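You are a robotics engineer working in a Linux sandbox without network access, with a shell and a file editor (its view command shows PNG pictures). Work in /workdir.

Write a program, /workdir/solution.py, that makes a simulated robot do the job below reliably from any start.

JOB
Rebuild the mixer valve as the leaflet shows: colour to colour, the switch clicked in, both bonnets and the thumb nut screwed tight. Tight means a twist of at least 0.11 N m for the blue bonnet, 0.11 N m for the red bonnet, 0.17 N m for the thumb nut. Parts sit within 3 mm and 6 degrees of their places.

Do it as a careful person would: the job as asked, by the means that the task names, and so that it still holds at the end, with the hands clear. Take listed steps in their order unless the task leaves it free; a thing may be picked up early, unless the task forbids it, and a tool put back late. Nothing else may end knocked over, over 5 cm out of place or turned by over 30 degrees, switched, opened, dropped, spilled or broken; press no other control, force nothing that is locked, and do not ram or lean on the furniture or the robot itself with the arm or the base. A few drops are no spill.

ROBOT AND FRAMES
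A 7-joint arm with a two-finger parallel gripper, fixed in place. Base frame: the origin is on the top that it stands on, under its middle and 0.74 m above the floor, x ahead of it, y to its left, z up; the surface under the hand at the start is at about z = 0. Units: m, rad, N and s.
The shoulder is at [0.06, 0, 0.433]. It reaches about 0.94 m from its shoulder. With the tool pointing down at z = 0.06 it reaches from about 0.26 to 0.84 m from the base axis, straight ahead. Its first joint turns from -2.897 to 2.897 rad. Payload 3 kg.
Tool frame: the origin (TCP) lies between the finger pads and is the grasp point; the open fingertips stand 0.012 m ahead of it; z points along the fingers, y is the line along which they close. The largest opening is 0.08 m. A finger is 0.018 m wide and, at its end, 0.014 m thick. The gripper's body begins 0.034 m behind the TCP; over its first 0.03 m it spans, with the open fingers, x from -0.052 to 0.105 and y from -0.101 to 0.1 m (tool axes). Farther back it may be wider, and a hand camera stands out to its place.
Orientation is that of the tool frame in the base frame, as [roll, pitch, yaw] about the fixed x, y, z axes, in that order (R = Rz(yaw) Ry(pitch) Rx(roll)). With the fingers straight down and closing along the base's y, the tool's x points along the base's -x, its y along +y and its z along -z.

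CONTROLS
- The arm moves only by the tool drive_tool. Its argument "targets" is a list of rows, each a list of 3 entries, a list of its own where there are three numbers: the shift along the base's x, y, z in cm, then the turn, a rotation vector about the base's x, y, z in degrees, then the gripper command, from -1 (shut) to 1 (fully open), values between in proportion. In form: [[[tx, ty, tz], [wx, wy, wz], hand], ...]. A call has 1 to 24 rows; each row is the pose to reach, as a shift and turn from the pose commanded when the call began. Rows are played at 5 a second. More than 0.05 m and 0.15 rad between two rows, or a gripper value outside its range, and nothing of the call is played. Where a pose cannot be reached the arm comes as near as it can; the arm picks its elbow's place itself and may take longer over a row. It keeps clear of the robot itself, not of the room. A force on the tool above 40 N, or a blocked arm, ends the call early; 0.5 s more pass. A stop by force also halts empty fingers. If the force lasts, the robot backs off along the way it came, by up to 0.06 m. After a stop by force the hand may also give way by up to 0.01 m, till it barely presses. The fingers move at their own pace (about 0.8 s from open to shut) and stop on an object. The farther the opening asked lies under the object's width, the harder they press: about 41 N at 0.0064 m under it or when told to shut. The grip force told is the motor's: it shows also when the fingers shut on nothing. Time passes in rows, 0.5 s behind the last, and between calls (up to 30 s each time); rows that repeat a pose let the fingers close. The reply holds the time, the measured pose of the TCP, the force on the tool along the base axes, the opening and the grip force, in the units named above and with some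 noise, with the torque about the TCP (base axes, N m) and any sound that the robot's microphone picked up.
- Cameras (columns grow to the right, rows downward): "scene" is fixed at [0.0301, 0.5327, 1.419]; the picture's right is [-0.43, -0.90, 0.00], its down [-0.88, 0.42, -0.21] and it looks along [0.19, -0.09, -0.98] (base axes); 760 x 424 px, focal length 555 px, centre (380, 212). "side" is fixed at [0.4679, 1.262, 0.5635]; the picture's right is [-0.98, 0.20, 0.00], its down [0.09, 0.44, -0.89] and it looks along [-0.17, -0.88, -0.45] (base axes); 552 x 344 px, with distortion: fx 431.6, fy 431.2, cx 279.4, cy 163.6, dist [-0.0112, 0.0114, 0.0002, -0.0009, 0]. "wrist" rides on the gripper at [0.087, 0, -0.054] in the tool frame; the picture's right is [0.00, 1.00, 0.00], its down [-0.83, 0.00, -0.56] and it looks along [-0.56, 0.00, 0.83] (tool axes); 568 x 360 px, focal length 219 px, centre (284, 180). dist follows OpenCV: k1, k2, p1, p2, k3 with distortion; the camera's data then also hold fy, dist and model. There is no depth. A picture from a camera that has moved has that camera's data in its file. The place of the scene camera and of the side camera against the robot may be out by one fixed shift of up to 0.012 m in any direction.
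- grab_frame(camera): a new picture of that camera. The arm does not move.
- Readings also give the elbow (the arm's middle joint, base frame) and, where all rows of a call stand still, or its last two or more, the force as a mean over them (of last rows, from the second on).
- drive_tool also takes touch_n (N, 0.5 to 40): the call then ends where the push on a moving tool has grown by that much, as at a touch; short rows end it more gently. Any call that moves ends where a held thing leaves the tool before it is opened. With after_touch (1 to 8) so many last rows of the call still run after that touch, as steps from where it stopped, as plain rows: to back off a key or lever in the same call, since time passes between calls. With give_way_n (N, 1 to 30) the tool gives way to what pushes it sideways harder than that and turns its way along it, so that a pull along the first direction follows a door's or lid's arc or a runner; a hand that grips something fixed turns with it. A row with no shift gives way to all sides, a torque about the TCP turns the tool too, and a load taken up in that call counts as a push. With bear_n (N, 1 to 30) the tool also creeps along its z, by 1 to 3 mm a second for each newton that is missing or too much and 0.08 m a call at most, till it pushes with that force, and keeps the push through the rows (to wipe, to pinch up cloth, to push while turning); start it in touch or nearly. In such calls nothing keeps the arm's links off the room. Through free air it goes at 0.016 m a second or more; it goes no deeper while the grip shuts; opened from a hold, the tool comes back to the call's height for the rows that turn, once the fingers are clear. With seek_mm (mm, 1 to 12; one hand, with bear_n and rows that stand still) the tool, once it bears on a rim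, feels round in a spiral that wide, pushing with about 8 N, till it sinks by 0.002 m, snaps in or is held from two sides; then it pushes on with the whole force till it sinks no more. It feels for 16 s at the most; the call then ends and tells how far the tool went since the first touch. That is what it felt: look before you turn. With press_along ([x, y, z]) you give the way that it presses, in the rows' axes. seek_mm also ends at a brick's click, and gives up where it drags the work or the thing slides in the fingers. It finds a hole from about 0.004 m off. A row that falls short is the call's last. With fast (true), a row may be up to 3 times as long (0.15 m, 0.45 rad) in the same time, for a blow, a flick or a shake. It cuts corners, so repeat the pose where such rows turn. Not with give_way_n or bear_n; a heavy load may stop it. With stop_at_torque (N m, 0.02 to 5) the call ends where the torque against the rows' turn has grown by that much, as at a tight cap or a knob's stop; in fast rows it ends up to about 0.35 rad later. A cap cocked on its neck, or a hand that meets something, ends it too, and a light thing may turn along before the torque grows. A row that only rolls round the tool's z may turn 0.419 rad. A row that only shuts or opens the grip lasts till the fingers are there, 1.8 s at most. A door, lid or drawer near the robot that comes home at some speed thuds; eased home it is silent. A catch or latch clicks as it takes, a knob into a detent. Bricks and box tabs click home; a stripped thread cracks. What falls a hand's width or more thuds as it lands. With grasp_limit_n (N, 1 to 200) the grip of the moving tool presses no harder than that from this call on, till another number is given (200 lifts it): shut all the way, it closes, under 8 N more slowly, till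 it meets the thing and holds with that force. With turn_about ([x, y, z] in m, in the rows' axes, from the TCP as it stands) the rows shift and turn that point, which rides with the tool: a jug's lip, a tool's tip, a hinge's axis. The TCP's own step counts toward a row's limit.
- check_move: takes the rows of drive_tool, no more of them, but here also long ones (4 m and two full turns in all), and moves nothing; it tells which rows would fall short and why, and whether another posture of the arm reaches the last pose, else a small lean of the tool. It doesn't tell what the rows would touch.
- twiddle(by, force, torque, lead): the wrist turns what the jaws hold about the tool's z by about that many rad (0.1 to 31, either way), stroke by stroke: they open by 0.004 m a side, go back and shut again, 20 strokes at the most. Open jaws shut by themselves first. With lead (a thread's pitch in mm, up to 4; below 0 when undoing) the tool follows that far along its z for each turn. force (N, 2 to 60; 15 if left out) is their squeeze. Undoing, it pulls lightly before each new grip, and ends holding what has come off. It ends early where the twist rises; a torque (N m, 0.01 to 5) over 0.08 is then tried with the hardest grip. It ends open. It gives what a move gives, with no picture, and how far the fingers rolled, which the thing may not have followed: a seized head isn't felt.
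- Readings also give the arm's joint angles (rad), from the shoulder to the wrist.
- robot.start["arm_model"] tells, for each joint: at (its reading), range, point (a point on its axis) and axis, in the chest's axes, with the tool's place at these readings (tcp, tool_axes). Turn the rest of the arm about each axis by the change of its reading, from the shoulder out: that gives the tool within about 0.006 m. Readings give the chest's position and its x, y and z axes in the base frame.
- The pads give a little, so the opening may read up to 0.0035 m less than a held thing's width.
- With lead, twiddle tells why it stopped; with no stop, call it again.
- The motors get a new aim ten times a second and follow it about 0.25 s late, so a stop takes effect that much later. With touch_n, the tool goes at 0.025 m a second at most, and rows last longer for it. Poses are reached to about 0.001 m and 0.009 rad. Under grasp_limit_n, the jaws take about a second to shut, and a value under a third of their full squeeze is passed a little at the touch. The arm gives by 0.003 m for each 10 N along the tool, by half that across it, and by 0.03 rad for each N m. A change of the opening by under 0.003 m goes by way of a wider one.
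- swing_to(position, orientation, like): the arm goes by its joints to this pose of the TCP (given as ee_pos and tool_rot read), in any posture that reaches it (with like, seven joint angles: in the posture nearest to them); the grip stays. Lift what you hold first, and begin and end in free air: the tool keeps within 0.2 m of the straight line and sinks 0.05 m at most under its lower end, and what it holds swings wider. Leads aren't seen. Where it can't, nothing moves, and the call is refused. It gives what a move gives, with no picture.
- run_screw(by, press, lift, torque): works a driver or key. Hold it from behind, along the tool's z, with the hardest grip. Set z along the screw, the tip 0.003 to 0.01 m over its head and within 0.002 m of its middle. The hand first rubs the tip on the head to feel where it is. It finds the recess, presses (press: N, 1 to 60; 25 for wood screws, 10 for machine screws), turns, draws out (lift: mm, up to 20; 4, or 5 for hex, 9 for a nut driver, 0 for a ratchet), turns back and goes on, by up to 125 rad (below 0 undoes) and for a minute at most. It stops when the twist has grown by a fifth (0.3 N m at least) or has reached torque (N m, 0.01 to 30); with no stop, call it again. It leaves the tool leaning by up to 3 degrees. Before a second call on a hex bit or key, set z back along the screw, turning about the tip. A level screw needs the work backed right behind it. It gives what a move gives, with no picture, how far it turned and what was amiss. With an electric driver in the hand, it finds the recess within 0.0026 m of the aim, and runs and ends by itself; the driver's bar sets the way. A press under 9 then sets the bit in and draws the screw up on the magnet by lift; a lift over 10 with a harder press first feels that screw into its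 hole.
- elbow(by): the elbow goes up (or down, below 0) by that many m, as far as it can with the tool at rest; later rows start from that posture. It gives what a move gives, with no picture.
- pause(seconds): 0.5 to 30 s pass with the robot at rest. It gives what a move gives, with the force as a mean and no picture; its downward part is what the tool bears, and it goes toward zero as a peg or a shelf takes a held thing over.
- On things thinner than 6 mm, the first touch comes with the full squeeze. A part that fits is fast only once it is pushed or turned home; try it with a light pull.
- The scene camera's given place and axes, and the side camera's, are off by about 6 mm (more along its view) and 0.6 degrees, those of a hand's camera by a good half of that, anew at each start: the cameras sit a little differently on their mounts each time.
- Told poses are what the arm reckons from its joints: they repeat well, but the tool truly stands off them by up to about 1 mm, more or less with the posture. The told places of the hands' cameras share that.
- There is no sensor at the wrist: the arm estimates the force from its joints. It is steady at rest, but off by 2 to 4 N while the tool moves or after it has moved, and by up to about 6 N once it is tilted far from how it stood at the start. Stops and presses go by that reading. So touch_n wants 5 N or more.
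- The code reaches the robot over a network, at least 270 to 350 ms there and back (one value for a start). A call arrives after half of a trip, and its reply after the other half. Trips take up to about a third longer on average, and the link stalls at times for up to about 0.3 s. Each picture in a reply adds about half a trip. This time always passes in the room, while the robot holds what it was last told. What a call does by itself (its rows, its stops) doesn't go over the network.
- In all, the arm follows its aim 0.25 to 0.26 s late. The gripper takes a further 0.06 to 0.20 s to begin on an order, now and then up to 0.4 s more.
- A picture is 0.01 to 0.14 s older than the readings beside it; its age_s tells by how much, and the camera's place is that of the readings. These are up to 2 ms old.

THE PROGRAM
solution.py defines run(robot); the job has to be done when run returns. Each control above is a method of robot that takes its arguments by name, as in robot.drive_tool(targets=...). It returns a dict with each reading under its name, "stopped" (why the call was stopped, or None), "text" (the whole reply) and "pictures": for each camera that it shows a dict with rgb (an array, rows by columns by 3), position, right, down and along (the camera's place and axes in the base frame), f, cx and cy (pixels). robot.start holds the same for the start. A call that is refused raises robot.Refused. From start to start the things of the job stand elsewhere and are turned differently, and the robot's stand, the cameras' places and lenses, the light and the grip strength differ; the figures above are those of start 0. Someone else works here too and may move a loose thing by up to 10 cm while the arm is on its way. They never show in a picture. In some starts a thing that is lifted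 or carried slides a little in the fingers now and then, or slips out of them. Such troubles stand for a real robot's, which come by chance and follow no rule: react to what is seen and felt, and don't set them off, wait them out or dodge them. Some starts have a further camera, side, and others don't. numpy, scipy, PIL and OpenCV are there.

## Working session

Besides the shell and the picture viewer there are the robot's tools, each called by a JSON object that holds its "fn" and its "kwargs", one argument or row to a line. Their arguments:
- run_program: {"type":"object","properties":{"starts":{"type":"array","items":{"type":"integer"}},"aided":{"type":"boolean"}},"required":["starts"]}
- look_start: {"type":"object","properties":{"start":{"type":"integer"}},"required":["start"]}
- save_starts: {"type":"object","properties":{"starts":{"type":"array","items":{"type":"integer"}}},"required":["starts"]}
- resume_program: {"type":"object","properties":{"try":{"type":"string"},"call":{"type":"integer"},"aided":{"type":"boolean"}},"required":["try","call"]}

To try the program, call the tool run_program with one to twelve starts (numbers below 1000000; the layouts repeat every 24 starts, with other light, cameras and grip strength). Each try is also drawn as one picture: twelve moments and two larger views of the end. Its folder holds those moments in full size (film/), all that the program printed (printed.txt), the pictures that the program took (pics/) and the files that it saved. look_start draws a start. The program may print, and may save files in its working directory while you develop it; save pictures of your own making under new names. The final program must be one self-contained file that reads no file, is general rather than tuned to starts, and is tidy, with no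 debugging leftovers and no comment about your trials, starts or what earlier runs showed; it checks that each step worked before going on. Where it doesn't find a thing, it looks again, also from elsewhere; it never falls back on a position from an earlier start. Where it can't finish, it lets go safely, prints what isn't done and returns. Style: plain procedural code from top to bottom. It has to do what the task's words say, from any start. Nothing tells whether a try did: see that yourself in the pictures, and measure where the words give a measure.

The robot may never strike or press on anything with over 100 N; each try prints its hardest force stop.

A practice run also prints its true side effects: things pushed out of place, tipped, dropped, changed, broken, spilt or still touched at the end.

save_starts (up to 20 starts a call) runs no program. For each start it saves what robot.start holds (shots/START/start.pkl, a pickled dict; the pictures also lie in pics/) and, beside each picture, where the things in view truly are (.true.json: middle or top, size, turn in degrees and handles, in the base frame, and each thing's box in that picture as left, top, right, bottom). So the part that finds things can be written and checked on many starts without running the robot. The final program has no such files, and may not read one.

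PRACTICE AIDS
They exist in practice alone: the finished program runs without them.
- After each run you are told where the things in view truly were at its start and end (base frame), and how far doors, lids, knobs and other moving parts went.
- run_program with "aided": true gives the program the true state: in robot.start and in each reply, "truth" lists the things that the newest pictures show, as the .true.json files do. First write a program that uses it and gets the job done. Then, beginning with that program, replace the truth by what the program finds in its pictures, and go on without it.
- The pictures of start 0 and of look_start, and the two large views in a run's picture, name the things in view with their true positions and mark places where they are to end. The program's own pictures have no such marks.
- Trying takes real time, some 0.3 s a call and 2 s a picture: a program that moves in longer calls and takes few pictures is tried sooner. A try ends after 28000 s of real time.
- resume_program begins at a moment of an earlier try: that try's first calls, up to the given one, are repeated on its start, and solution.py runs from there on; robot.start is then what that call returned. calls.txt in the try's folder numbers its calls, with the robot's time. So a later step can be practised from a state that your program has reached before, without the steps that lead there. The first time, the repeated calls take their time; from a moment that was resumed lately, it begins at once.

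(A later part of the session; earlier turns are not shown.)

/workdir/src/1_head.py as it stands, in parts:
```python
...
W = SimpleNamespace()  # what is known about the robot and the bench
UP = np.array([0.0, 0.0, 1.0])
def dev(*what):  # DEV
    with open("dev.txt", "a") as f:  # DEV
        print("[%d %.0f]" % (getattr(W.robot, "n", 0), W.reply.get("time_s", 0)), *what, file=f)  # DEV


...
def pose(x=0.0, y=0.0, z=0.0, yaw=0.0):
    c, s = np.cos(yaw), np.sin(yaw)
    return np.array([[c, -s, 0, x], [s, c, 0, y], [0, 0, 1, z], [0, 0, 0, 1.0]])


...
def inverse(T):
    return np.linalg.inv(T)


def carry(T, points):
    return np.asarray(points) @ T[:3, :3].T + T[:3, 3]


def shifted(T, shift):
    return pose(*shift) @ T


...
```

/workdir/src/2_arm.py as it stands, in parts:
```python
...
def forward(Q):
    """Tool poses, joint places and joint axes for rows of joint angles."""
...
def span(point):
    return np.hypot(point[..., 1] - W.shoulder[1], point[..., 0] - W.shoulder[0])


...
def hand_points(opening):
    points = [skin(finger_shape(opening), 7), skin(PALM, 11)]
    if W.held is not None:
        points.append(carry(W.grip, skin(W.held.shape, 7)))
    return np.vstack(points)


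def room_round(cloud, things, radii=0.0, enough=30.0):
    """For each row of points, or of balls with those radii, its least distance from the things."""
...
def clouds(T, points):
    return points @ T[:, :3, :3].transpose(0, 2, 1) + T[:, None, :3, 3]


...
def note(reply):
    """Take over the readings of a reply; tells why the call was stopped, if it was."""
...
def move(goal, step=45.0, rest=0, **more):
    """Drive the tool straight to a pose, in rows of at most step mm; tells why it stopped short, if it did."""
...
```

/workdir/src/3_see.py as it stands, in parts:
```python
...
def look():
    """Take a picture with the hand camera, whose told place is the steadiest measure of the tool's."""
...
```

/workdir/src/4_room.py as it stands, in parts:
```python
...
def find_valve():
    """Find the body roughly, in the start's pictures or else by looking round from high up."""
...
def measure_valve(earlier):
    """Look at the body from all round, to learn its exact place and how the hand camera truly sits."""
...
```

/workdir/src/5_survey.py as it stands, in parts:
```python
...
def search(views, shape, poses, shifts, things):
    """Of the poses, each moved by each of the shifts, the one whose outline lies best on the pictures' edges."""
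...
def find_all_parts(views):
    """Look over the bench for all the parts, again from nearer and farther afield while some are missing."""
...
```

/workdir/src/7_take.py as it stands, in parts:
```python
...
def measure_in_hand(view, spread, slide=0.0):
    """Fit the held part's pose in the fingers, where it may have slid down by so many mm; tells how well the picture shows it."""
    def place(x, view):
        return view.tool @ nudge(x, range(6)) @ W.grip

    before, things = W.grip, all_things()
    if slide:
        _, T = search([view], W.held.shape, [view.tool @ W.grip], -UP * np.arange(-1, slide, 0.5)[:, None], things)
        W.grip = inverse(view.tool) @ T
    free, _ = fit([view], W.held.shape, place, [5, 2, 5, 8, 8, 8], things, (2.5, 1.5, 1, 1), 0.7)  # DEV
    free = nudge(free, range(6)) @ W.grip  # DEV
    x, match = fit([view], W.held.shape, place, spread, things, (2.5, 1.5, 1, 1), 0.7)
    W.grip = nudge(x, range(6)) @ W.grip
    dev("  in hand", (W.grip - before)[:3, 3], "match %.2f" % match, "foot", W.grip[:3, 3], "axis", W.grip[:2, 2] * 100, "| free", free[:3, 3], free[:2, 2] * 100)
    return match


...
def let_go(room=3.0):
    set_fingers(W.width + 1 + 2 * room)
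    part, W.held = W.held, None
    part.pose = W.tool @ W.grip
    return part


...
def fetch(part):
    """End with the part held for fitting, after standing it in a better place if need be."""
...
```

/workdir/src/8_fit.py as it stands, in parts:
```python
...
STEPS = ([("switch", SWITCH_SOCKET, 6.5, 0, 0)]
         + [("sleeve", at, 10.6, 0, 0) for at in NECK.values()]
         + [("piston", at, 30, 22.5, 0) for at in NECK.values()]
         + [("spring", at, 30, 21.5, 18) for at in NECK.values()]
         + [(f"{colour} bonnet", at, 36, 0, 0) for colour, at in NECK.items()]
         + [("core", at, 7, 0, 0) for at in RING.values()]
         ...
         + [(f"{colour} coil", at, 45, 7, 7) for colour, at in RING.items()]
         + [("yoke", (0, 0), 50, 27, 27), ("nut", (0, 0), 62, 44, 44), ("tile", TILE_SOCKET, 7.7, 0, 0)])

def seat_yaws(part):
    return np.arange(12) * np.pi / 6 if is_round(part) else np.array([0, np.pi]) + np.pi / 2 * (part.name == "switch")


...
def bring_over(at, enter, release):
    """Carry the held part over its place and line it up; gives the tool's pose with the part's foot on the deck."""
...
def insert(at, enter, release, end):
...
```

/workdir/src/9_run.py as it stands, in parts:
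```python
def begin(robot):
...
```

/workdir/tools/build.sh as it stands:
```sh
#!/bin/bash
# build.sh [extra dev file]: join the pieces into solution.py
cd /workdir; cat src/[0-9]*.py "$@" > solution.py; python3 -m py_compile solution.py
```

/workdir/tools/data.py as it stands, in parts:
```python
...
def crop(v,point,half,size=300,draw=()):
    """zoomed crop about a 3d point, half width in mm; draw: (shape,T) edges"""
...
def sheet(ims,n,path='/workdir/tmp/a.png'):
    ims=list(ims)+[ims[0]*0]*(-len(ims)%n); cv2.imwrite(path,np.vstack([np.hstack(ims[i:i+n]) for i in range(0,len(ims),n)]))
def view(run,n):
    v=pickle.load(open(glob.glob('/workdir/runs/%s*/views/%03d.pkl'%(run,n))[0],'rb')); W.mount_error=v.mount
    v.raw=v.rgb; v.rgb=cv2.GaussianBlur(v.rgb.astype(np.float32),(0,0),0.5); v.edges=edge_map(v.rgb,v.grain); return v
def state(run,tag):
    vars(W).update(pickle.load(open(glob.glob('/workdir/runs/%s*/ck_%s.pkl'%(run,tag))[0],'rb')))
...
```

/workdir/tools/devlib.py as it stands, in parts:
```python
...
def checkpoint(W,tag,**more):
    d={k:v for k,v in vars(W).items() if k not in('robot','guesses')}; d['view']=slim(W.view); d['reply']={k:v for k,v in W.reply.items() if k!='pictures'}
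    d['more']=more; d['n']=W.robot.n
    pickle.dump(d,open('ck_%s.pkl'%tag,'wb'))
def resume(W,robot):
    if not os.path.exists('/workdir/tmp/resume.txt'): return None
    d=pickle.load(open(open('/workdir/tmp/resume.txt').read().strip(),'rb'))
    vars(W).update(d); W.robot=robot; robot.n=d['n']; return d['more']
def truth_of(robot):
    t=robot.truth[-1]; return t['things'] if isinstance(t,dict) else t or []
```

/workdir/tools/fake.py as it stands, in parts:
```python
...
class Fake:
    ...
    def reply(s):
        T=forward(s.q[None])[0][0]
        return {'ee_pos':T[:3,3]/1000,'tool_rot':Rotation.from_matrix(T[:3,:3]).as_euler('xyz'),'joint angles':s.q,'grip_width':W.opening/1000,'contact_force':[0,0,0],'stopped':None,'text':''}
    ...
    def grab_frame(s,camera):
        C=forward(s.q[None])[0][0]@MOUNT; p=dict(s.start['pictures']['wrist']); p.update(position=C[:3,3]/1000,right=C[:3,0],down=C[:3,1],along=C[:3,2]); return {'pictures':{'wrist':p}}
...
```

View /workdir/tmp/a.png

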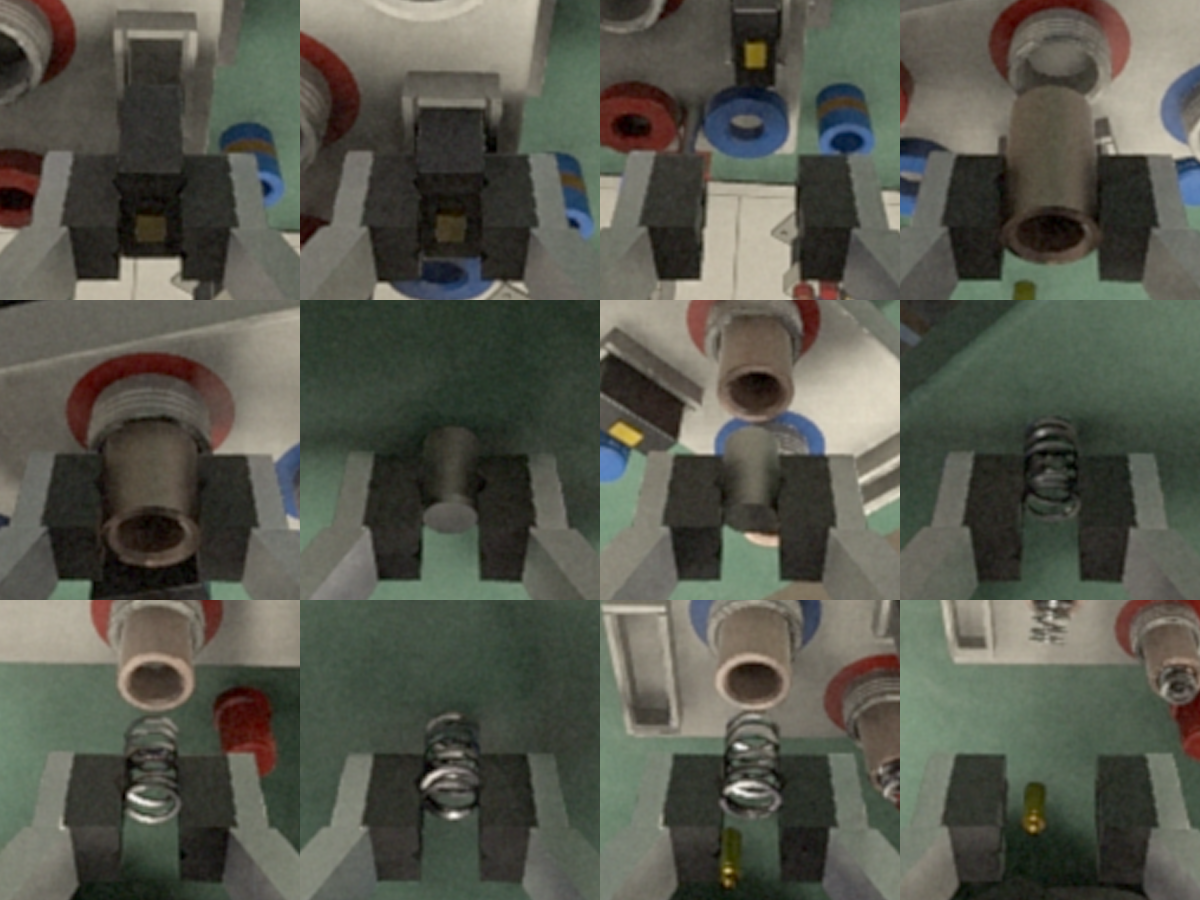

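```bash
cd /workdir; python3 - <<'E'
s=open('src/7_take.py').read()
s=s.replace('''    if slide:
        _, T = search([view], W.held.shape, [view.tool @ W.grip], -UP * np.arange(-1, slide, 0.5)[:, None], things)
''','''    if slide:
        slide = min(slide, 9.5 - carry(W.grip, W.held.hull)[:, 2].min())
        _, T = search([view], W.held.shape, [view.tool @ W.grip], -UP * np.arange(-0.5, max(slide, 0.1), 0.5)[:, None], things)
''')
open('src/7_take.py','w').write(s)
s=open('src/8_fit.py').read()
s=s.replace('at, 36, 0, 0) for colour','at, 38, 0, 0) for colour').replace('("yoke", (0, 0), 50, 27, 27)','("yoke", (0, 0), 50, 27, 27)')
open('src/8_fit.py','w').write(s)
E
cat > dev/a1.py <<'E'
def extra(): return W.reply["text"].split("chest axes")[1].split("\n")[1:]
def probe(home,enter):
    for ax in (0,1):
        out=[]
        for d in (-2.4,-1.6,-0.8,0.8,1.6,2.4):
            h=shifted(home,home[:3,ax]*d)
            move(shifted(h,UP*(enter+3)),6); move(shifted(h,UP*(enter-3)),1.5)
            out.append('%.1f: z%.1f l%.1f F%.0f/%.0f'%(d,(W.tool-home)[2,3]-enter,(W.tool-home)[:3,3]@home[:3,ax],W.force@home[:3,ax],W.force[2]))
            move(shifted(h,UP*(enter+3)),6)
        dev('  probe','xy'[ax],' | '.join(out))
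def run(robot):
    import sys; sys.path.insert(0,'/workdir/tools')
    from devlib import Rec,checkpoint,resume,truth_of
    robot=Rec(robot); more=resume(W,robot)
    if more is None:
        begin(robot); missing=find_all_parts(measure_valve(find_valve())); more=dict(step=0); dev('missing',missing)
    for k in range(more['step'],10):
        checkpoint(W,str(k),step=k); dev('== STEP',k,STEPS[k])
        name,at,enter,release,end=STEPS[k]
        part=min((p for p in W.loose if p.name==name),key=lambda p:abs(span(p.pose[:3,3])-500))
        fetch(part)
        if k in (5,9): probe(bring_over(at,enter,release),enter)
        if 'bonnet' in name:
            home=bring_over(at,enter,release)
            move(shifted(home,UP*(enter+3)),6)
            st=move(shifted(home,UP*14),3,touch_n=10); dev('  down',st,(W.tool-home)[:3,3],W.force,extra())
            st=move(shifted(home,UP*2),1,touch_n=10); dev('  down',st,(W.tool-home)[:3,3],W.force,extra()); look()
            for i in range(4):
                st=note(robot.twiddle(by=8,force=15,torque=0.15,lead=2)); dev('  twiddle',st,(W.tool-home)[:3,3],W.force,W.width,W.joints[6],extra()); look()
                if st or 'tight' in W.reply['text']: break
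        else:
            home=insert(at,enter,release,end)
            look()
        let_go(); part.pose=W.valve.pose@pose(*at,end,seat_yaws(part)[0]); W.fitted.append(part)
        move(shifted(W.tool,UP*50),15); look()
        dev('  truth',[(t['name'],carry(inverse(W.valve.pose),np.array(t['centre'])*1000).round(1)) for t in truth_of(robot) if name in t['name']])
    checkpoint(W,str(k+1),step=k+1); dev('end')
E
echo /workdir/runs/015_start0/ck_5.pkl > tmp/resume.txt; tools/build.sh dev/a1.py
```

```text
(no output)
```

{"fn": "resume_program", "kwargs": {
  "try": "015_start0",
  "call": 180,
  "aided": true
}}

```text
start 0: the program ran to its end; ended at 763 s after 204 calls; force stops 0; side effects: none; picture: runs/016_start0/film.png
truly, at the start (base frame, m): ceramic sleeve middle [0.301, 0.427, 0.015], turned -117.0 degrees; white piston middle [0.533, 0.554, 0.009], turned -100.0 degrees; flow spring middle [0.543, 0.612, 0.009], turned -104.0 degrees; steel core middle [0.519, 0.367, 0.015], turned -145.0 degrees; brass tube middle [0.625, 0.456, 0.019], turned -106.0 degrees; blue coil middle [0.519, 0.29, 0.016], turned -161.0 degrees; ceramic sleeve middle [0.238, 0.389, 0.015], turned -104.0 degrees; white piston middle [0.165, 0.292, 0.009], turned -166.0 degrees; steel core middle [0.193, 0.382, 0.015], turned -135.0 degrees; brass tube middle [0.153, 0.21, 0.019], turned -132.0 degrees; red coil middle [0.478, 0.203, 0.016], turned -158.0 degrees; steel yoke middle [0.629, 0.377, 0.009], turned -145.0 degrees; cola tile middle [0.284, 0.05, 0.014], turned -133.0 degrees; blue bonnet middle [0.434, 0.453, 0.02], turned -151.0 degrees; red bonnet middle [0.298, 0.201, 0.02], turned -102.0 degrees; thumb nut middle [0.588,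 0.649, 0.007], turned -164.0 degrees
truly, at the end (base frame, m): ceramic sleeve middle [0.356, 0.328, 0.105], turned -164.0 degrees; white piston middle [0.35, 0.382, 0.099], turned -145.0 degrees; flow spring middle [0.35, 0.382, 0.117], turned -178.0 degrees; steel core middle [0.395, 0.285, 0.105], turned -95.0 degrees; brass tube middle [0.625, 0.456, 0.019], turned -106.0 degrees; blue coil middle [0.519, 0.29, 0.016], turned -161.0 degrees; ceramic sleeve middle [0.35, 0.381, 0.105], turned -119.0 degrees; white piston middle [0.355, 0.327, 0.099], turned 177.0 degrees; steel core middle [0.193, 0.382, 0.015], turned -135.0 degrees; brass tube middle [0.153, 0.21, 0.019], turned -132.0 degrees; red coil middle [0.478, 0.203, 0.016], turned -158.0 degrees; steel yoke middle [0.629, 0.377, 0.009], turned -145.0 degrees; cola tile middle [0.284, 0.05, 0.014], turned -133.0 degrees; blue bonnet middle [0.35, 0.381, 0.113], turned 167.0 degrees; red bonnet middle [0.356, 0.327, 0.113], turned -143.0 degrees; thumb nut middle [0.588, 0.649, 0.007], turned -164.0 degrees
```

```bash
cd /workdir; cat $(ls -d runs/* | tail -1)/dev.txt | grep -v -e there -e between -e shut -e plans
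```

```text
[180 302] == STEP 5 ('spring', (17.0, -58.0), 30, 21.5, 18)
[180 302] restage spring [(8.0, 7.5, array([ 1.6 ,  0.4 , -0.02,  2.74, -0.05,  0.38, -3.16]), array([ 0.03, -0.37, -0.93]))]
[188 316]   in hand [-0.61  0.44  0.08] match 0.49 foot [ 5.62  0.43 18.11] axis [-36.96  -0.57] | free [ 3.1   1.07 19.97] [-37.53  -4.07]
[191 320]   in hand [-0.04  0.18  0.37] match 0.61 foot [ 5.58  0.62 18.47] axis [-36.62  -0.69] | free [ 1.37  0.11 21.31] [-36.44   1.63]
[193 324]   down None [ 0.12 -0.36 -0.57] [ 0.4 -1.4  1.3]
[203 336]   in hand [-0.52  0.25  0.  ] match 0.54 foot [-1.25  0.27 22.8 ] axis [ 0.63 -0.66] | free [-2.47  0.53 23.54] [ 1.69 -2.48]
[207 342]   in hand [-0.19  0.07  1.21] match 0.59 foot [-1.44  0.34 24.02] axis [ 1.3 -0.6] | free [-2.23  0.26 24.48] [1.74 1.25]
[207 342]   valve [-0.07  0.09  0.28 -0.18] match 0.56
[225 368]   probe x -2.4: z-3.6 l-2.1 F-0/1 | -1.6: z-3.6 l-1.2 F-1/0 | -0.8: z-3.0 l-1.2 F-1/0 | 0.8: z-2.0 l1.0 F-0/3 | 1.6: z-2.4 l1.8 F-1/3 | 2.4: z-2.1 l2.7 F-1/3
[243 393]   probe y -2.4: z-2.3 l-2.3 F1/3 | -1.6: z-2.3 l-1.2 F1/4 | -0.8: z-3.1 l-0.9 F1/-1 | 0.8: z-3.3 l1.1 F1/-0 | 1.6: z-2.1 l1.9 F0/3 | 2.4: z-2.1 l2.7 F2/4
[246 395]   in hand [-0.02 -0.31  1.12] match 0.55 foot [-1.45  0.03 25.14] axis [1.28 0.21] | free [-1.48 -0.22 25.13] [0.9  2.29]
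[246 395]   valve [-0.11  0.1   0.12 -0.16] match 0.57
[248 399]   enter None [-0.6  -0.03 -2.88] [-0.7 -1.   0.4] 
[249 400]   in False [-0.7  -0.03 21.42] [ 0.4 -1.6 -1.2] 
[253 404]   truth [('flow spring', array([-317. , -126.8,  -81.2])), ('flow spring', array([ 16.9, -58.2,  26.8]))]
[253 404] == STEP 6 ('spring', (-17.0, -100.1), 30, 21.5, 18)
[261 416]   in hand [-0.03  0.29  0.01] match 0.49 foot [ 1.78  0.27 26.7 ] axis [-0.22 -0.81] | free [-3.05  0.11 29.32] [ 7.05 -3.75]
[265 423]   in hand [ 0.   -0.05 -0.75] match 0.61 foot [ 1.78  0.23 25.95] axis [-0.21 -0.41] | free [-1.19  0.14 26.68] [11.86  0.61]
[265 423]   valve [ 0.09  0.03 -0.4  -0.09] match 0.66
[267 427]   enter None [ 0.23  0.03 -2.45] [-0.1 -0.5 -0.1] 
[268 429]   in False [ 0.13  0.13 22.25] [ 0.6 -0.6 -0.1] 
[272 433]   truth [('flow spring', array([ -17.8, -101.3,   26.8])), ('flow spring', array([ 16.9, -58.2,  26.8]))]
[272 433] == STEP 7 ('red bonnet', (17.0, -58.0), 38, 0, 0)
[281 444]   in hand [ 0.31  0.35 -0.06] match 0.39 foot [ 1.23  0.36 36.96] axis [-0.42  0.5 ] | free [ 1.57  0.4  36.58] [-0.64  0.36]
[286 451]   in hand [-0.22 -0.17 -0.29] match 0.52 foot [ 1.01  0.19 36.67] axis [0.08 0.54] | free [ 0.98  0.2  36.68] [0.22 0.28]
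[286 451]   valve [-0.31  0.   -0.45  0.25] match 0.60
[288 456]   down None [ 0.37  0.3  14.27] [ 0.2 -0.8 -0.4] []
[289 458]   down stopped in row 7: the force on the tool changed by as much as was asked; the commanded pose now lies on the row's line, as far along as the tool got [-0.73 -0.4  11.07] [-1.1 -0.5  0.3] ["stopped in row 7: the force on the tool changed by as much as was asked; the commanded pose now lies on the row's line, as far along as the tool got"]
[291 490]   twiddle None [-0.97 -0.8   8.13] [ 0.4 -1.2 -0.3] 42.1 1.246 ['fingers rolled: 7.994', 'strokes: 4']
[293 530]   twiddle None [-1.53 -1.15  5.28] [ 0.8 -0.4  0. ] 42.1 0.131 ['fingers rolled: 7.994', 'strokes: 4']
[295 558]   twiddle the twist at the wrist rose to the torque asked for [-0.96 -0.78  4.03] [ 0.2 -1.7  1. ] 42.8 0.049 ['fingers rolled: 2.513', 'strokes: 4', 'stopped: the twist at the wrist rose to the torque asked for']
[299 561]   truth [('red bonnet', array([ 16.9, -58.2,  22.8]))]
[299 561] == STEP 8 ('blue bonnet', (-17.0, -100.1), 38, 0, 0)
[308 575]   in hand [ 0.08  0.45 -0.01] match 0.41 foot [ 0.03  0.45 38.57] axis [-0.39 -3.11] | free [ 0.03  0.57 38.55] [-0.32 -3.56]
[312 581]   in hand [ 0.17 -0.21 -0.1 ] match 0.53 foot [ 0.2   0.25 38.47] axis [-1.88 -2.95] | free [-0.04  0.05 39.07] [-5.3  -0.44]
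[312 581]   valve [ 0.3  -0.09 -0.34 -0.04] match 0.70
[314 586]   down stopped in row 10: the force on the tool changed by as much as was asked; the commanded pose now lies on the row's line, as far along as the tool got [ 0.19  0.49 18.5 ] [-0.3 -0.9  0.7] ["stopped in row 10: the force on the tool changed by as much as was asked; the commanded pose now lies on the row's line, as far along as the tool got"]
[315 590]   down stopped in row 16: the force on the tool changed by as much as was asked; the commanded pose now lies on the row's line, as far along as the tool got [-0.11  1.29  8.7 ] [-0.1 -0.7  1.2] ["stopped in row 16: the force on the tool changed by as much as was asked; the commanded pose now lies on the row's line, as far along as the tool got"]
[317 621]   twiddle None [0.5  0.56 5.89] [-0.8 -1.  -0.3] 41.9 -0.119 ['fingers rolled: 7.994', 'strokes: 4']
[319 653]   twiddle None [0.41 0.82 3.22] [ 0.3 -0.3  1.1] 41.9 1.401 ['fingers rolled: 7.994', 'strokes: 4']
[321 680]   twiddle the twist at the wrist rose to the torque asked for [0.99 1.1  1.96] [ 0.5 -0.9  0.3] 42.0 0.33 ['fingers rolled: 2.723', 'strokes: 3', 'stopped: the twist at the wrist rose to the torque asked for']
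[325 683]   truth [('blue bonnet', array([ -17.1, -100.6,   22.8]))]
[325 683] == STEP 9 ('core', (19.5, 0.0), 7, 0, 0)
[333 693]   in hand [-0.87  0.22  0.01] match 0.50 foot [-2.04  0.35 34.03] axis [ 2.24 -0.31] | free [-4.15  0.23 35.07] [4.28 0.39]
[338 701]   in hand [ 0.38 -0.12 -0.06] match 0.62 foot [-1.65  0.23 33.98] axis [ 1.18 -0.08] | free [-1.62  0.21 34.01] [0.68 0.26]
[338 701]   valve [-0.65 -0.21 -0.67  0.42] match 0.53
[356 726]   probe x -2.4: z1.7 l-2.7 F4/13 | -1.6: z0.2 l-1.6 F3/8 | -0.8: z-3.2 l-1.1 F0/0 | 0.8: z-3.3 l0.4 F-0/0 | 1.6: z-2.8 l0.6 F-3/1 | 2.4: z-3.0 l1.7 F-2/2
[374 750]   probe y -2.4: z1.2 l-1.8 F1/8 | -1.6: z0.7 l-1.2 F0/10 | -0.8: z0.1 l-0.6 F-0/8 | 0.8: z0.3 l0.5 F-2/11 | 1.6: z0.4 l1.0 F-3/8 | 2.4: z1.1 l1.7 F-2/10
[377 753]   in hand [0.18 0.01 1.97] match 0.60 foot [-1.48  0.24 35.94] axis [0.76 0.07] | free [-0.52  0.33 35.02] [1.64 0.2 ]
[377 753]   valve [-0.39 -0.12 -0.81  0.31] match 0.53
[379 757]   enter None [-0.17  0.62 -2.62] [0.8 0.3 0.4] 
[380 758]   in False [ 0.13  0.72 -1.02] [-1.3 -1.8  4.1] 
[384 762]   truth [('steel core', array([19.2, -1. , 14.8])), ('steel core', array([  93. , -212.6,  -75.2]))]
[384 762] end
```

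```bash
cd /workdir; cat > dev/a1.py <<'E'
def extra(): return [x[:150] for x in W.reply["text"].split("chest axes")[1].split("\n")[1:]]
def run(robot):
    import sys; sys.path.insert(0,'/workdir/tools')
    from devlib import Rec,checkpoint,resume,truth_of
    robot=Rec(robot); more=resume(W,robot); rng=np.random.default_rng(0)
    for k in range(more['step'],18):
        checkpoint(W,str(k),step=k); dev('== STEP',k,STEPS[k])
        name,at,enter,release,end=STEPS[k]
        part=min((p for p in W.loose if p.name==name),key=lambda p:abs(span(p.pose[:3,3])-500))
        fetch(part)
        if name=='yoke': enter=52
        home=bring_over(at,enter,release)
        if name=='nut':
            st=move(shifted(home,UP*44),1.5,touch_n=10); dev('  down',bool(st),(W.tool-home)[:3,3],W.force,extra()); look()
            for i in range(5):
                st=note(robot.twiddle(by=10,force=15,torque=0.2,lead=1.5)); dev('  twiddle',st,(W.tool-home)[:3,3],W.force,W.width,W.joints[6],extra()); look()
                if st: break
        else:
            a=rng.uniform(0,6.3); off=1.8*np.array([np.cos(a),np.sin(a),0])
            move(shifted(home,UP*(enter+3)+off),6)
            st=move(shifted(home,UP*(release-2)+off),1.5,touch_n=10); dev('  down',off,bool(st),(W.tool-home)[:3,3],W.force)
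            if (W.tool-home)[2,3]>release+2.5:
                t=W.reply['time_s']; st=move(W.aim,rest=3,bear_n=8,seek_mm=4); dev('  seek',(W.tool-home)[:3,3],W.force,W.reply['time_s']-t,extra())
            measure_in_hand(look(),[0.3,0.3,1.5,1,1.5,1],5)
        let_go(); part.pose=W.valve.pose@pose(*at,end,seat_yaws(part)[0]); W.fitted.append(part)
        move(shifted(W.tool,UP*50),15); look()
        dev('  truth',[(t['name'],carry(inverse(W.valve.pose),np.array(t['centre'])*1000).round(1),t['tilt']) for t in truth_of(robot) if name in t['name']])
    checkpoint(W,str(k+1),step=k+1); dev('end')
E
echo /workdir/runs/016_start0/ck_10.pkl > tmp/resume.txt; tools/build.sh dev/a1.py
```

```text
(no output)
```

{"fn": "resume_program", "kwargs": {
  "try": "016_start0",
  "call": 384,
  "aided": true
}}

```text
start 0: the program crashed; ended at 1276 s after 218 calls; force stops 0; side effects: none; picture: runs/017_start0/film.png
truly, at the start (base frame, m): ceramic sleeve middle [0.301, 0.427, 0.015], turned -117.0 degrees; white piston middle [0.533, 0.554, 0.009], turned -100.0 degrees; flow spring middle [0.543, 0.612, 0.009], turned -104.0 degrees; steel core middle [0.519, 0.367, 0.015], turned -145.0 degrees; brass tube middle [0.625, 0.456, 0.019], turned -106.0 degrees; blue coil middle [0.519, 0.29, 0.016], turned -161.0 degrees; ceramic sleeve middle [0.238, 0.389, 0.015], turned -104.0 degrees; white piston middle [0.165, 0.292, 0.009], turned -166.0 degrees; steel core middle [0.193, 0.382, 0.015], turned -135.0 degrees; brass tube middle [0.153, 0.21, 0.019], turned -132.0 degrees; red coil middle [0.478, 0.203, 0.016], turned -158.0 degrees; steel yoke middle [0.629, 0.377, 0.009], turned -145.0 degrees; cola tile middle [0.284, 0.05, 0.014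], turned -133.0 degrees; blue bonnet middle [0.434, 0.453, 0.02], turned -151.0 degrees; red bonnet middle [0.298, 0.201, 0.02], turned -102.0 degrees; thumb nut middle [0.588, 0.649, 0.007], turned -164.0 degrees
truly, at the end (base frame, m): ceramic sleeve middle [0.356, 0.328, 0.105], turned -164.0 degrees; flow spring middle [0.35, 0.382, 0.117], turned -178.0 degrees; steel core middle [0.395, 0.284, 0.105], turned -86.0 degrees; brass tube middle [0.396, 0.284, 0.117], turned -152.0 degrees; blue coil middle [0.423, 0.31, 0.114], turned 153.0 degrees; ceramic sleeve middle [0.35, 0.381, 0.105], turned -119.0 degrees; steel core middle [0.423, 0.312, 0.105], turned -62.0 degrees; brass tube middle [0.423, 0.311, 0.117], turned -58.0 degrees; red coil middle [0.397, 0.284, 0.114], turned -177.0 degrees; steel yoke middle [0.41, 0.298, 0.126], turned -135.0 degrees; cola tile middle [0.311, 0.089, 0.014], turned -153.0 degrees; blue bonnet middle [0.35, 0.381, 0.113], turned 167.0 degrees; red bonnet middle [0.356, 0.327, 0.113], turned -143.0 degrees; thumb nut middle [0.409, 0.298, 0.142], turned 156.0 degrees; micro switch middle [0.39, 0.348, 0.101], turned 46.0 degrees; leaflet middle [0.654, 0.179, 0.133], turned -138.0 degrees
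Traceback (most recent call last):
  File "solution.py", line 1258, in run
    fetch(part)
    ~~~~~^^^^^^
  File "solution.py", line 1162, in fetch
    restage(part)
    ~~~~~~~^^^^^^
  File "solution.py", line 1172, in restage
    put_down()
    ~~~~~~~~^^
  File "solution.py", line 1144, in put_down
    travel(shifted(plan.pose, plan.way * HOVER), plan.joints)
    ~~~~~~^^^^^^^^^^^^^^^^^^^^^^^^^^^^^^^^^^^^^^^^^^^^^^^^^^^
  File "solution.py", line 464, in travel
    raise Trouble(f"the arm stopped on its way: {stopped}")
<run_path>.Trouble: the arm stopped on its way: the held thing left the tool; the commanded pose is now the measured one
```

```bash
cd /workdir; cat $(ls -d runs/* | tail -1)/dev.txt | grep -v -e there -e between -e shut | cut -c1-420
```

```text
[384 762] == STEP 10 ('core', (-19.5, 0.0), 7, 0, 0)
[393 772]   in hand [ 0.17  0.05 -0.01] match 0.62 foot [-0.16  0.13 33.13] axis [-0.68 -0.46] | free [-0.4   0.1  33.47] [-1.36 -0.19]
[394 775]   plans [(5, 5.4, 8.1), (11, 5.6, 7.0), (10, 4.5, 6.1), (6, 3.7, 5.2)]
[398 780]   in hand [-0.11  0.02  1.89] match 0.77 foot [-0.27  0.15 35.02] axis [-0.4  -0.41] | free [-1.89  0.03 34.87] [7.5  0.68]
[398 780]   valve [-0.18 -0.35 -0.66  0.21] match 0.53
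[400 784]   down [-1.16 -1.38  0.  ] False [-0.34 -0.76 -0.86] [1.2 0.7 1.3]
[401 784]   in hand [0.06 0.02 0.72] match 0.68 foot [-0.21  0.17 35.74] axis [-0.55 -0.39] | free [ 0.75 -0.17 35.73] [-3.24  3.05]
[404 787]   truth [('steel core', array([23.4, -2.4, 15.8]), 20), ('steel core', array([-19. ,  -0.9,  14.8]), 0)]
[404 787] == STEP 11 ('tube', (19.5, 0.0), 30, 7, 7)
[412 798]   in hand [-1.15  0.13  0.04] match 0.42 foot [-1.68  0.1  32.54] axis [ 2.14 -0.58] | free [-3.15 -0.03 33.48] [2.58 0.19]
[413 800]   plans [(3, 5.7, 8.2), (2, 5.7, 8.1), (8, 5.7, 7.9), (9, 5.7, 5.4)]
[417 806]   in hand [-0.65  0.17  0.42] match 0.50 foot [-2.33  0.27 32.96] axis [ 3.83 -0.35] | free [-2.46  0.22 32.74] [5.03 0.13]
[417 806]   valve [-0.2  -0.39 -0.55  0.12] match 0.60
[419 811]   down [-0.23  1.79  0.  ] True [ 0.32  2.34 28.06] [-0.6 -1.1 -1.1]
[420 815]   seek [ 0.92  2.44 22.36] [ 1.8 -0.6  0.9] 4.399999999999977 ['stopped in row 4: it sank and bears again, or is held from two sides; the commanded pose is now the measured one']
[421 815]   in hand [ 1.37 -0.58  0.54] match 0.34 foot [-0.96 -0.31 33.5 ] axis [0.27 0.03] | free [ 3.18  0.33 29.49] [8.1  0.02]
[424 819]   truth [('brass tube', array([19.9, -0.3, 26.8]), 0), ('brass tube', array([ 243.1, -119.5,  -71.2]), 0)]
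[424 819] == STEP 12 ('tube', (-19.5, 0.0), 30, 7, 7)
[424 819] restage tube [(8.2, 7.6, array([0.76, 0.55, 0.  , 2.56, 0.61, 0.92, 0.  ]), array([-0.77, -0.1 , -0.62]))]
[433 833]   in hand [0.1  0.01 0.01] match 0.20 foot [-21.61  -0.23  20.67] axis [78.23  1.78] | free [-25.18   0.27  22.63] [78.21  0.4 ]
[437 839]   in hand [ 0.   -0.14 -0.58] match 0.62 foot [-21.6   -0.36  20.1 ] axis [79.28  1.59] | free [-26.19   0.56  20.22] [83.23 -0.99]
[439 843]   down None [ 0.46  0.26 -0.67] [ 1.2 -2.5  4.9]
[449 856]   in hand [ 0.06  0.29 -0.01] match 0.54 foot [-1.    0.31 32.01] axis [-0.42 -1.2 ] | free [-1.6   0.33 32.79] [-1.63 -1.83]
[450 858]   plans [(7, 5.6, 8.3), (0, 5.6, 7.4), (1, 5.6, 7.2), (6, 3.5, 4.7)]
[454 864]   in hand [-0.04  0.06  0.07] match 0.54 foot [-1.05  0.37 32.08] axis [-0.23 -1.27] | free [-0.9   0.38 31.87] [ 0.18 -1.21]
[454 864]   valve [-0.02  0.04 -0.76 -0.01] match 0.60
[456 869]   down [1.74 0.46 0.  ] True [ 1.95  0.96 29.5 ] [-0.5 -0.1 -0.8]
[457 887]   seek [2.95 0.46 8.6 ] [1.3 0.  9. ] 18.600000000000023 []
[458 887]   in hand [0.26 0.22 1.21] match 0.58 foot [-0.79  0.59 33.29] axis [-0.71 -2.34] | free [ 1.06  0.87 32.45] [-1.91 -3.51]
[461 892]   truth [('brass tube', array([19.9, -0.3, 26.8]), 0), ('brass tube', array([-18.3,  -0.2,  26.8]), 0)]
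[461 892] == STEP 13 ('red coil', (19.5, 0.0), 45, 7, 7)
[461 892] restage red coil [(8.5, 9.4, array([ 0.6 ,  0.55, -0.1 ,  2.34, -0.48,  0.4 , -0.7 ]), array([ 0.02, -0.25, -0.97]))]
[470 907]   in hand [0.5  0.28 0.12] match 0.49 foot [-3.45  0.32 29.07] axis [25.05 -0.37] | free [-3.76  0.31 29.22] [25.24 -0.43]
[474 913]   in hand [-0.95 -0.15  0.27] match 0.60 foot [-4.4   0.17 29.34] axis [27.05  0.33] | free [-4.64  0.19 29.7 ] [25.24 -0.04]
[476 917]   down None [ 0.31 -0.19 -0.88] [ 0.3 -0.9  0.3]
[486 929]   in hand [-0.4   0.36  0.04] match 0.55 foot [-1.71  0.32 30.9 ] axis [ 1.47 -1.36] | free [-1.9   0.37 30.98] [ 2.01 -1.77]
[487 931]   plans [(4, 8.6, 10.7), (2, 7.9, 10.2), (9, 8.0, 10.1), (3, 6.9, 9.3)]
[491 936]   in hand [-0.49 -0.24  0.25] match 0.54 foot [-2.2   0.08 31.15] axis [ 2.35 -0.8 ] | free [-2.39 -0.2  31.3 ] [1.67 2.29]
[491 936]   valve [-0.21 -0.35 -0.81  0.12] match 0.62
[493 944]   down [1.79 0.19 0.  ] True [2.33 0.6  7.59] [-0.3 -1.9 -0.3]
[494 944]   in hand [ 0.43  0.33 -0.25] match 0.53 foot [-1.77  0.41 30.9 ] axis [ 1.09 -2.11] | free [-1.69  0.49 30.85] [ 1.24 -3.11]
[497 948]   truth [('red coil', array([18.5,  1.1, 23.8]), 0)]
[497 948] == STEP 14 ('blue coil', (-19.5, 0.0), 45, 7, 7)
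[506 959]   in hand [-1.44  0.25 -0.19] match 0.50 foot [-1.57  0.29 30.26] axis [ 2.1  -1.47] | free [-1.22  0.34 30.02] [ 2.18 -1.65]
[507 961]   plans [(3, 6.7, 9.2), (7, 4.4, 6.8), (8, 4.2, 6.5), (2, 3.4, 3.9)]
[511 966]   in hand [ 0.14  0.03 -0.08] match 0.61 foot [-1.42  0.32 30.18] axis [ 1.87 -1.21] | free [-1.37  0.27 30.15] [ 1.92 -0.52]
[511 966]   valve [-0.04 -0.27 -0.47  0.11] match 0.67
[513 974]   down [ 0.72 -1.65  0.  ] True [ 0.84 -1.46  7.62] [ 0.7 -0.6  0.4]
[514 974]   in hand [-0.07 -0.1  -0.05] match 0.54 foot [-1.49  0.22 30.14] axis [ 2.34 -1.03] | free [-1.38  0.22 30.03] [ 2.84 -0.54]
[517 978]   truth [('blue coil', array([-18.3,   1.2,  23.8]), 0)]
[517 978] == STEP 15 ('yoke', (0, 0), 50, 27, 27)
[517 978] restage yoke [(6.1, 5.9, array([ 0.62,  0.88, -0.02,  1.69, -0.13,  0.6 ,  0.12]), array([ 0.03, -0.09, -1.  ]))]
[525 992]   in hand [-1.83 -0.06 -0.35] match 0.65 foot [-30.2    1.46  17.18] axis [ 4.1  -5.46] | free [-30.03   1.29  17.09] [ 3.98 -4.  ]
[528 996]   in hand [-0.04 -0.06 -0.07] match 0.72 foot [-30.24   1.39  17.11] axis [ 3.68 -4.58] | free [-30.36   1.33  17.17] [ 3.73 -4.11]
[530 1000]   down None [-0.2   0.52 -1.44] [ 0.9 -0.3  1.5]
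[540 1012]   in hand [ 0.05  0.33 -0.09] match 0.62 foot [ 0.37  0.3  16.4 ] axis [ 0.14 -0.46] | free [ 0.49  0.32 16.31] [ 0.05 -0.57]
[541 1014]   plans [(1, 4.0, 6.6), (0, 4.0, 5.7)]
[545 1019]   in hand [-0.61 -0.07  0.37] match 0.74 foot [-0.25  0.22 16.77] axis [0.28 0.48] | free [-0.38  0.18 16.86] [0.39 0.79]
[545 1019]   valve [-0.34 -0.2  -0.64  0.23] match 0.58
[547 1026]   down [ 1.55 -0.91  0.  ] False [ 1.67 -0.25 27.34] [-0.8  1.2  3.2]
[548 1026]   in hand [-0.12 -0.06  0.04] match 0.73 foot [-0.36  0.17 16.81] axis [0.45 0.72] | free [-0.37  0.14 16.81] [0.44 0.95]
[551 1030]   truth [('steel yoke', array([-0.6,  0.5, 36.8]), 0)]
[551 1030] == STEP 16 ('nut', (0, 0), 62, 44, 44)
[551 1030] restage nut [(6.6, 4.9, array([ 0.89,  1.26, -0.01,  1.14,  0.  ,  0.25,  0.01]), array([ 0.3 ,  0.36, -0.88]))]
[559 1043]   in hand [-0.28  0.37  0.08] match 0.60 foot [ 6.42  0.37 16.17] axis [-46.93   0.21] | free [ 4.92  0.29 17.24] [-46.52   0.25]
[562 1049]   in hand [-0.12 -0.23  0.26] match 0.67 foot [ 6.31  0.14 16.44] axis [-47.75   0.23] | free [ 4.34  0.17 17.81] [-47.25   0.41]
[564 1053]   down None [-0.13  0.04 -0.36] [-0.8  0.3 -0.2]
[574 1066]   in hand [-0.73  0.27  0.04] match 0.67 foot [-1.56  0.2  16.  ] axis [0.21 0.44] | free [-2.32  0.19 16.46] [0.83 0.39]
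[575 1068]   plans [(4, 4.5, 7.0), (10, 4.5, 6.8), (5, 3.9, 6.3), (9, 3.9, 6.2)]
[578 1072]   in hand [-0.26  0.03  0.3 ] match 0.77 foot [-1.81  0.24 16.3 ] axis [-1.33  0.5 ] | free [-3.85  0.24 17.57] [ 1.37 -0.35]
[578 1072]   valve [-0.77 -0.39 -0.83  0.31] match 0.65
[579 1078]   down True [-0.06 -0.33 50.96] [ 0.2 -0.6 -0.3] ["stopped in row 20: the force on the tool changed by as much as was asked; the commanded pose now lies on the row's line, as far along as the tool got"]
[581 1120]   twiddle None [ 0.85  0.8  49.4 ] [ 0.  -0.9 -0.5] 37.900000000000006 0.393 ['fingers rolled: 10.001', 'strokes: 5']
[583 1163]   twiddle None [ 0.86  0.85 47.53] [ 0.3 -1.  -0.4] 37.900000000000006 0.88 ['fingers rolled: 10.001', 'strokes: 5']
[585 1206]   twiddle None [ 1.02  0.52 45.67] [-0.8 -0.3 -0.7] 37.900000000000006 1.468 ['fingers rolled: 10.001', 'strokes: 4']
[587 1255]   twiddle the twist at the wrist rose to the torque asked for [ 0.74  0.68 43.63] [-0.3  0.1 -0.7] 37.699999999999996 0.719 ['fingers rolled: 8.552', 'strokes: 5', 'stopped: the twist at the wrist rose to the torque asked for']
[591 1259]   truth [('thumb nut', array([ 0.1, -0.2, 51.8]), 0)]
[591 1259] == STEP 17 ('tile', (0.0, -133.1), 7.7, 0, 0)
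[591 1259] restage tile [(11.7, 8.7, array([ 0.35,  0.41,  0.  ,  2.72, -0.46,  0.58, -0.02]), array([-0.37, -0.39, -0.84]))]
[600 1272]   in hand [-0.47  0.41  0.16] match 0.55 foot [-8.56  0.25 24.27] axis [53.06 -0.74] | free [-8.83  0.71 24.48] [53.05 -2.75]
```

```bash
cd /workdir; cat > tmp/t17.py <<'E'
import sys; sys.path.insert(0,'/workdir/tools')
from data import *
state('017','17'); ims=[]
for r,n in (('016',384),('017',398),('017',401),('017',404),('017',417),('017',421),('017',424),('017',545),('017',548),('017',578),('017',580),('017',591)):
    v=view(r,n); ims.append(crop(v,carry(W.valve.pose,[0,0,28]),48,330))
sheet(ims,4)
E
python3 tmp/t17.py; sed -n '1,22p' runs/017_start0/calls.txt | tr '\n' ';'
```

```text
1 3.9 s swing_to;2 4.2 s grab_frame;3 6.7 s swing_to;4 7.0 s grab_frame;5 9.6 s swing_to;6 9.9 s grab_frame;7 11.9 s swing_to;8 12.3 s grab_frame;9 15.7 s swing_to;10 16.1 s grab_frame;11 18.7 s swing_to;12 19.1 s grab_frame;13 22.9 s swing_to;14 23.3 s grab_frame;15 26.7 s swing_to;16 27.1 s grab_frame;17 29.9 s swing_to;18 30.2 s grab_frame;19 32.8 s swing_to;20 33.1 s grab_frame;21 37.6 s swing_to;22 37.9 s grab_frame;
```

View /workdir/tmp/a.png

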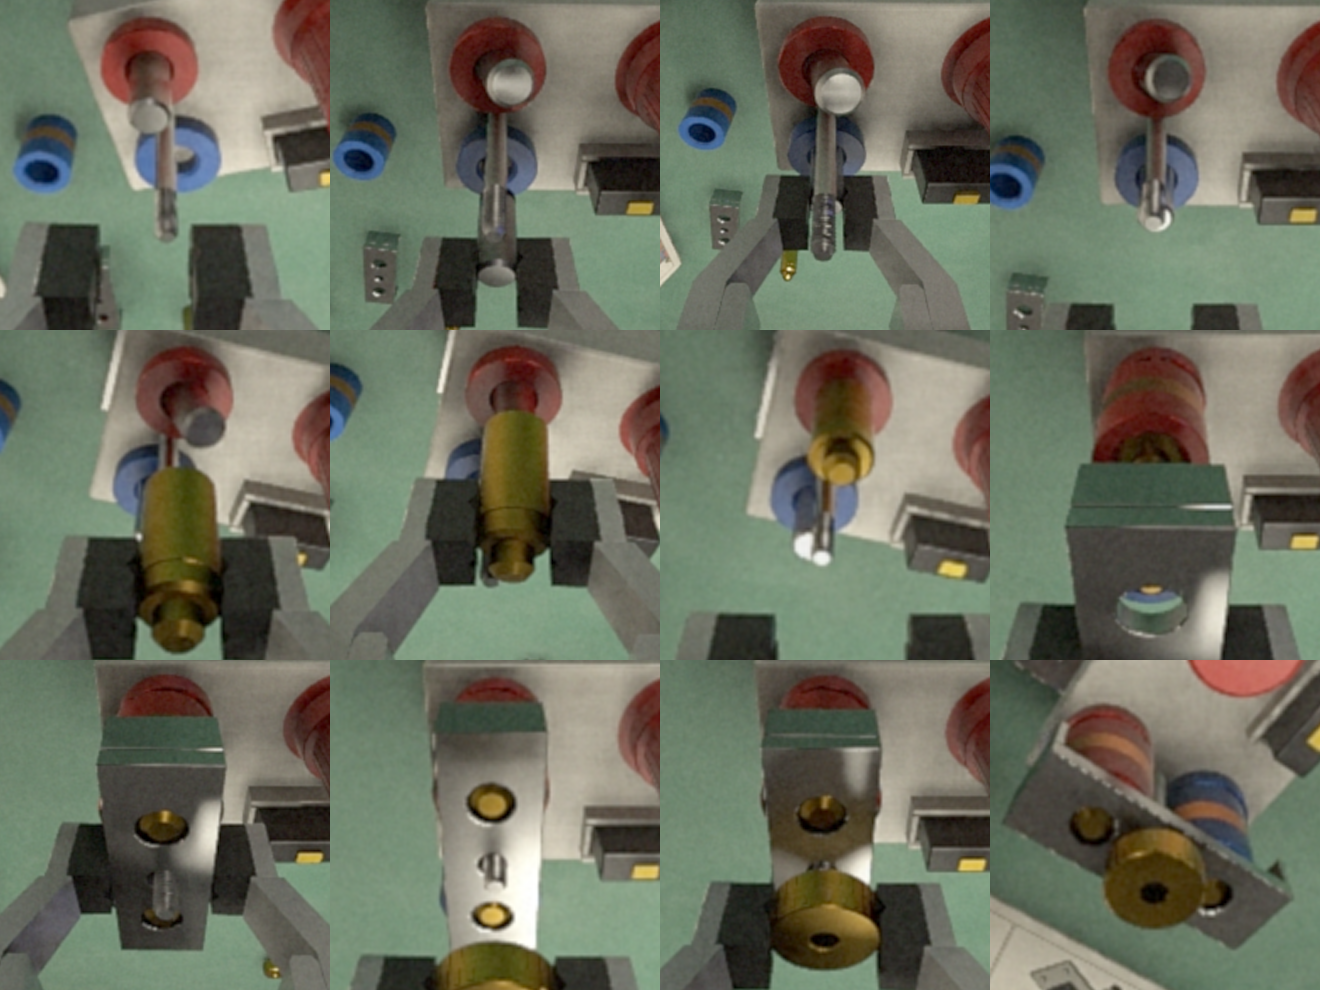

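```bash
cd /workdir; ls runs/017_start0/pics | head -8; ls runs/017_start0/film; sed -n '383,399p' runs/017_start0/calls.txt | tr '\n' ';'; python3 - <<'E'
import cv2,glob,numpy as np
fs=sorted(glob.glob('/workdir/runs/017_start0/pics/*wrist.png'))
print(fs[:6],len(fs))
ims=[cv2.imread(f) for f in fs[:4]]
cv2.imwrite('/workdir/tmp/a.png',np.vstack([np.hstack(ims[:2]),np.hstack(ims[2:])]))
E
```

```text
432_wrist.json
432_wrist.png
436_wrist.json
436_wrist.png
439_wrist.json
439_wrist.png
441_wrist.json
441_wrist.png
00_302s.png
01_336s.png
02_394s.png
03_438s.png
04_530s.png
05_590s.png
06_716s.png
07_796s.png
08_887s.png
09_986s.png
10_1206s.png
11_1276s.png
383 761.8 s drive_tool;384 762.1 s grab_frame;385 763.4 s drive_tool;386 765.3 s swing_to;387 766.6 s swing_to;388 766.9 s grab_frame;389 768.6 s drive_tool;390 770.6 s drive_tool;391 770.9 s grab_frame;392 772.4 s drive_tool;393 772.7 s grab_frame;394 774.8 s drive_tool;395 776.6 s swing_to;396 778.3 s swing_to;397 779.8 s drive_tool;398 780.1 s grab_frame;399 781.6 s drive_tool;['/workdir/runs/017_start0/pics/432_wrist.png', '/workdir/runs/017_start0/pics/436_wrist.png', '/workdir/runs/017_start0/pics/439_wrist.png', '/workdir/runs/017_start0/pics/441_wrist.png', '/workdir/runs/017_start0/pics/446_wrist.png', '/workdir/runs/017_start0/pics/449_wrist.png'] 66
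```

View /workdir/tmp/a.png

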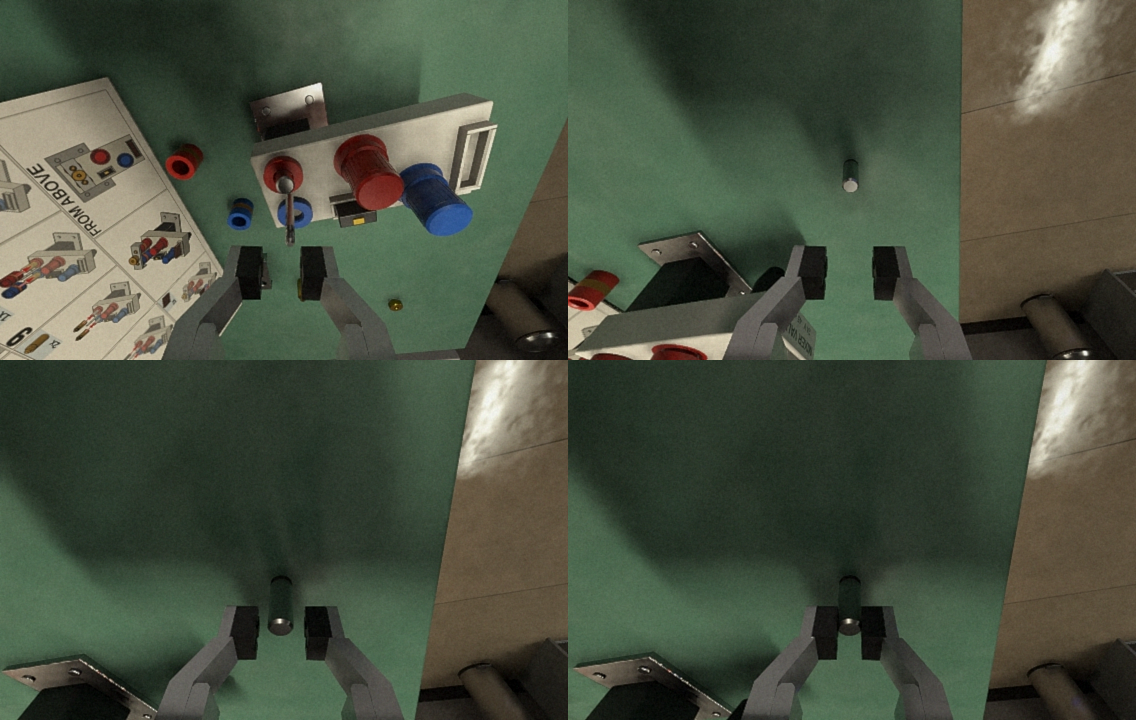

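```bash
cd /workdir; cat > dev/a2.py <<'E'
def run(robot):
    import sys; sys.path.insert(0,'/workdir/tools')
    from devlib import Rec,checkpoint,resume,truth_of
    robot=Rec(robot); more=resume(W,robot)
    old=globals()['note']
    def spy(reply):
        q=W.joints; st=old(reply)
        Q=q+(W.joints-q)*np.linspace(0,1,60)[:,None]; T=forward(Q)[0]
        room=room_round(clouds(T,hand_points(max(W.width,W.opening))),[t for t in W.fitted if t.name=='core'],enough=99.)
        tr=robot.r.grab_frame(camera='side').get('truth') or []
        dev(robot.log[-1][0],carry(inverse(W.valve.pose),W.tool[:3,3]).round(),W.joints,'room %.0f'%room.min(),[(carry(inverse(W.valve.pose),np.array(t['centre'])*1000).round(),t['tilt']) for t in tr if 'core' in t['name']])
        return st
    globals()['note']=spy
    name,at,enter,release,end=STEPS[10]
    part=min((p for p in W.loose if p.name==name),key=lambda p:abs(span(p.pose[:3,3])-500))
    fetch(part); home=bring_over(at,enter,release)
    dev([(carry(inverse(W.valve.pose),np.array(t['centre'])*1000).round(),t['tilt']) for t in truth_of(robot) if 'core' in t['name']])
E
tools/build.sh dev/a2.py
```

```text
(no output)
```

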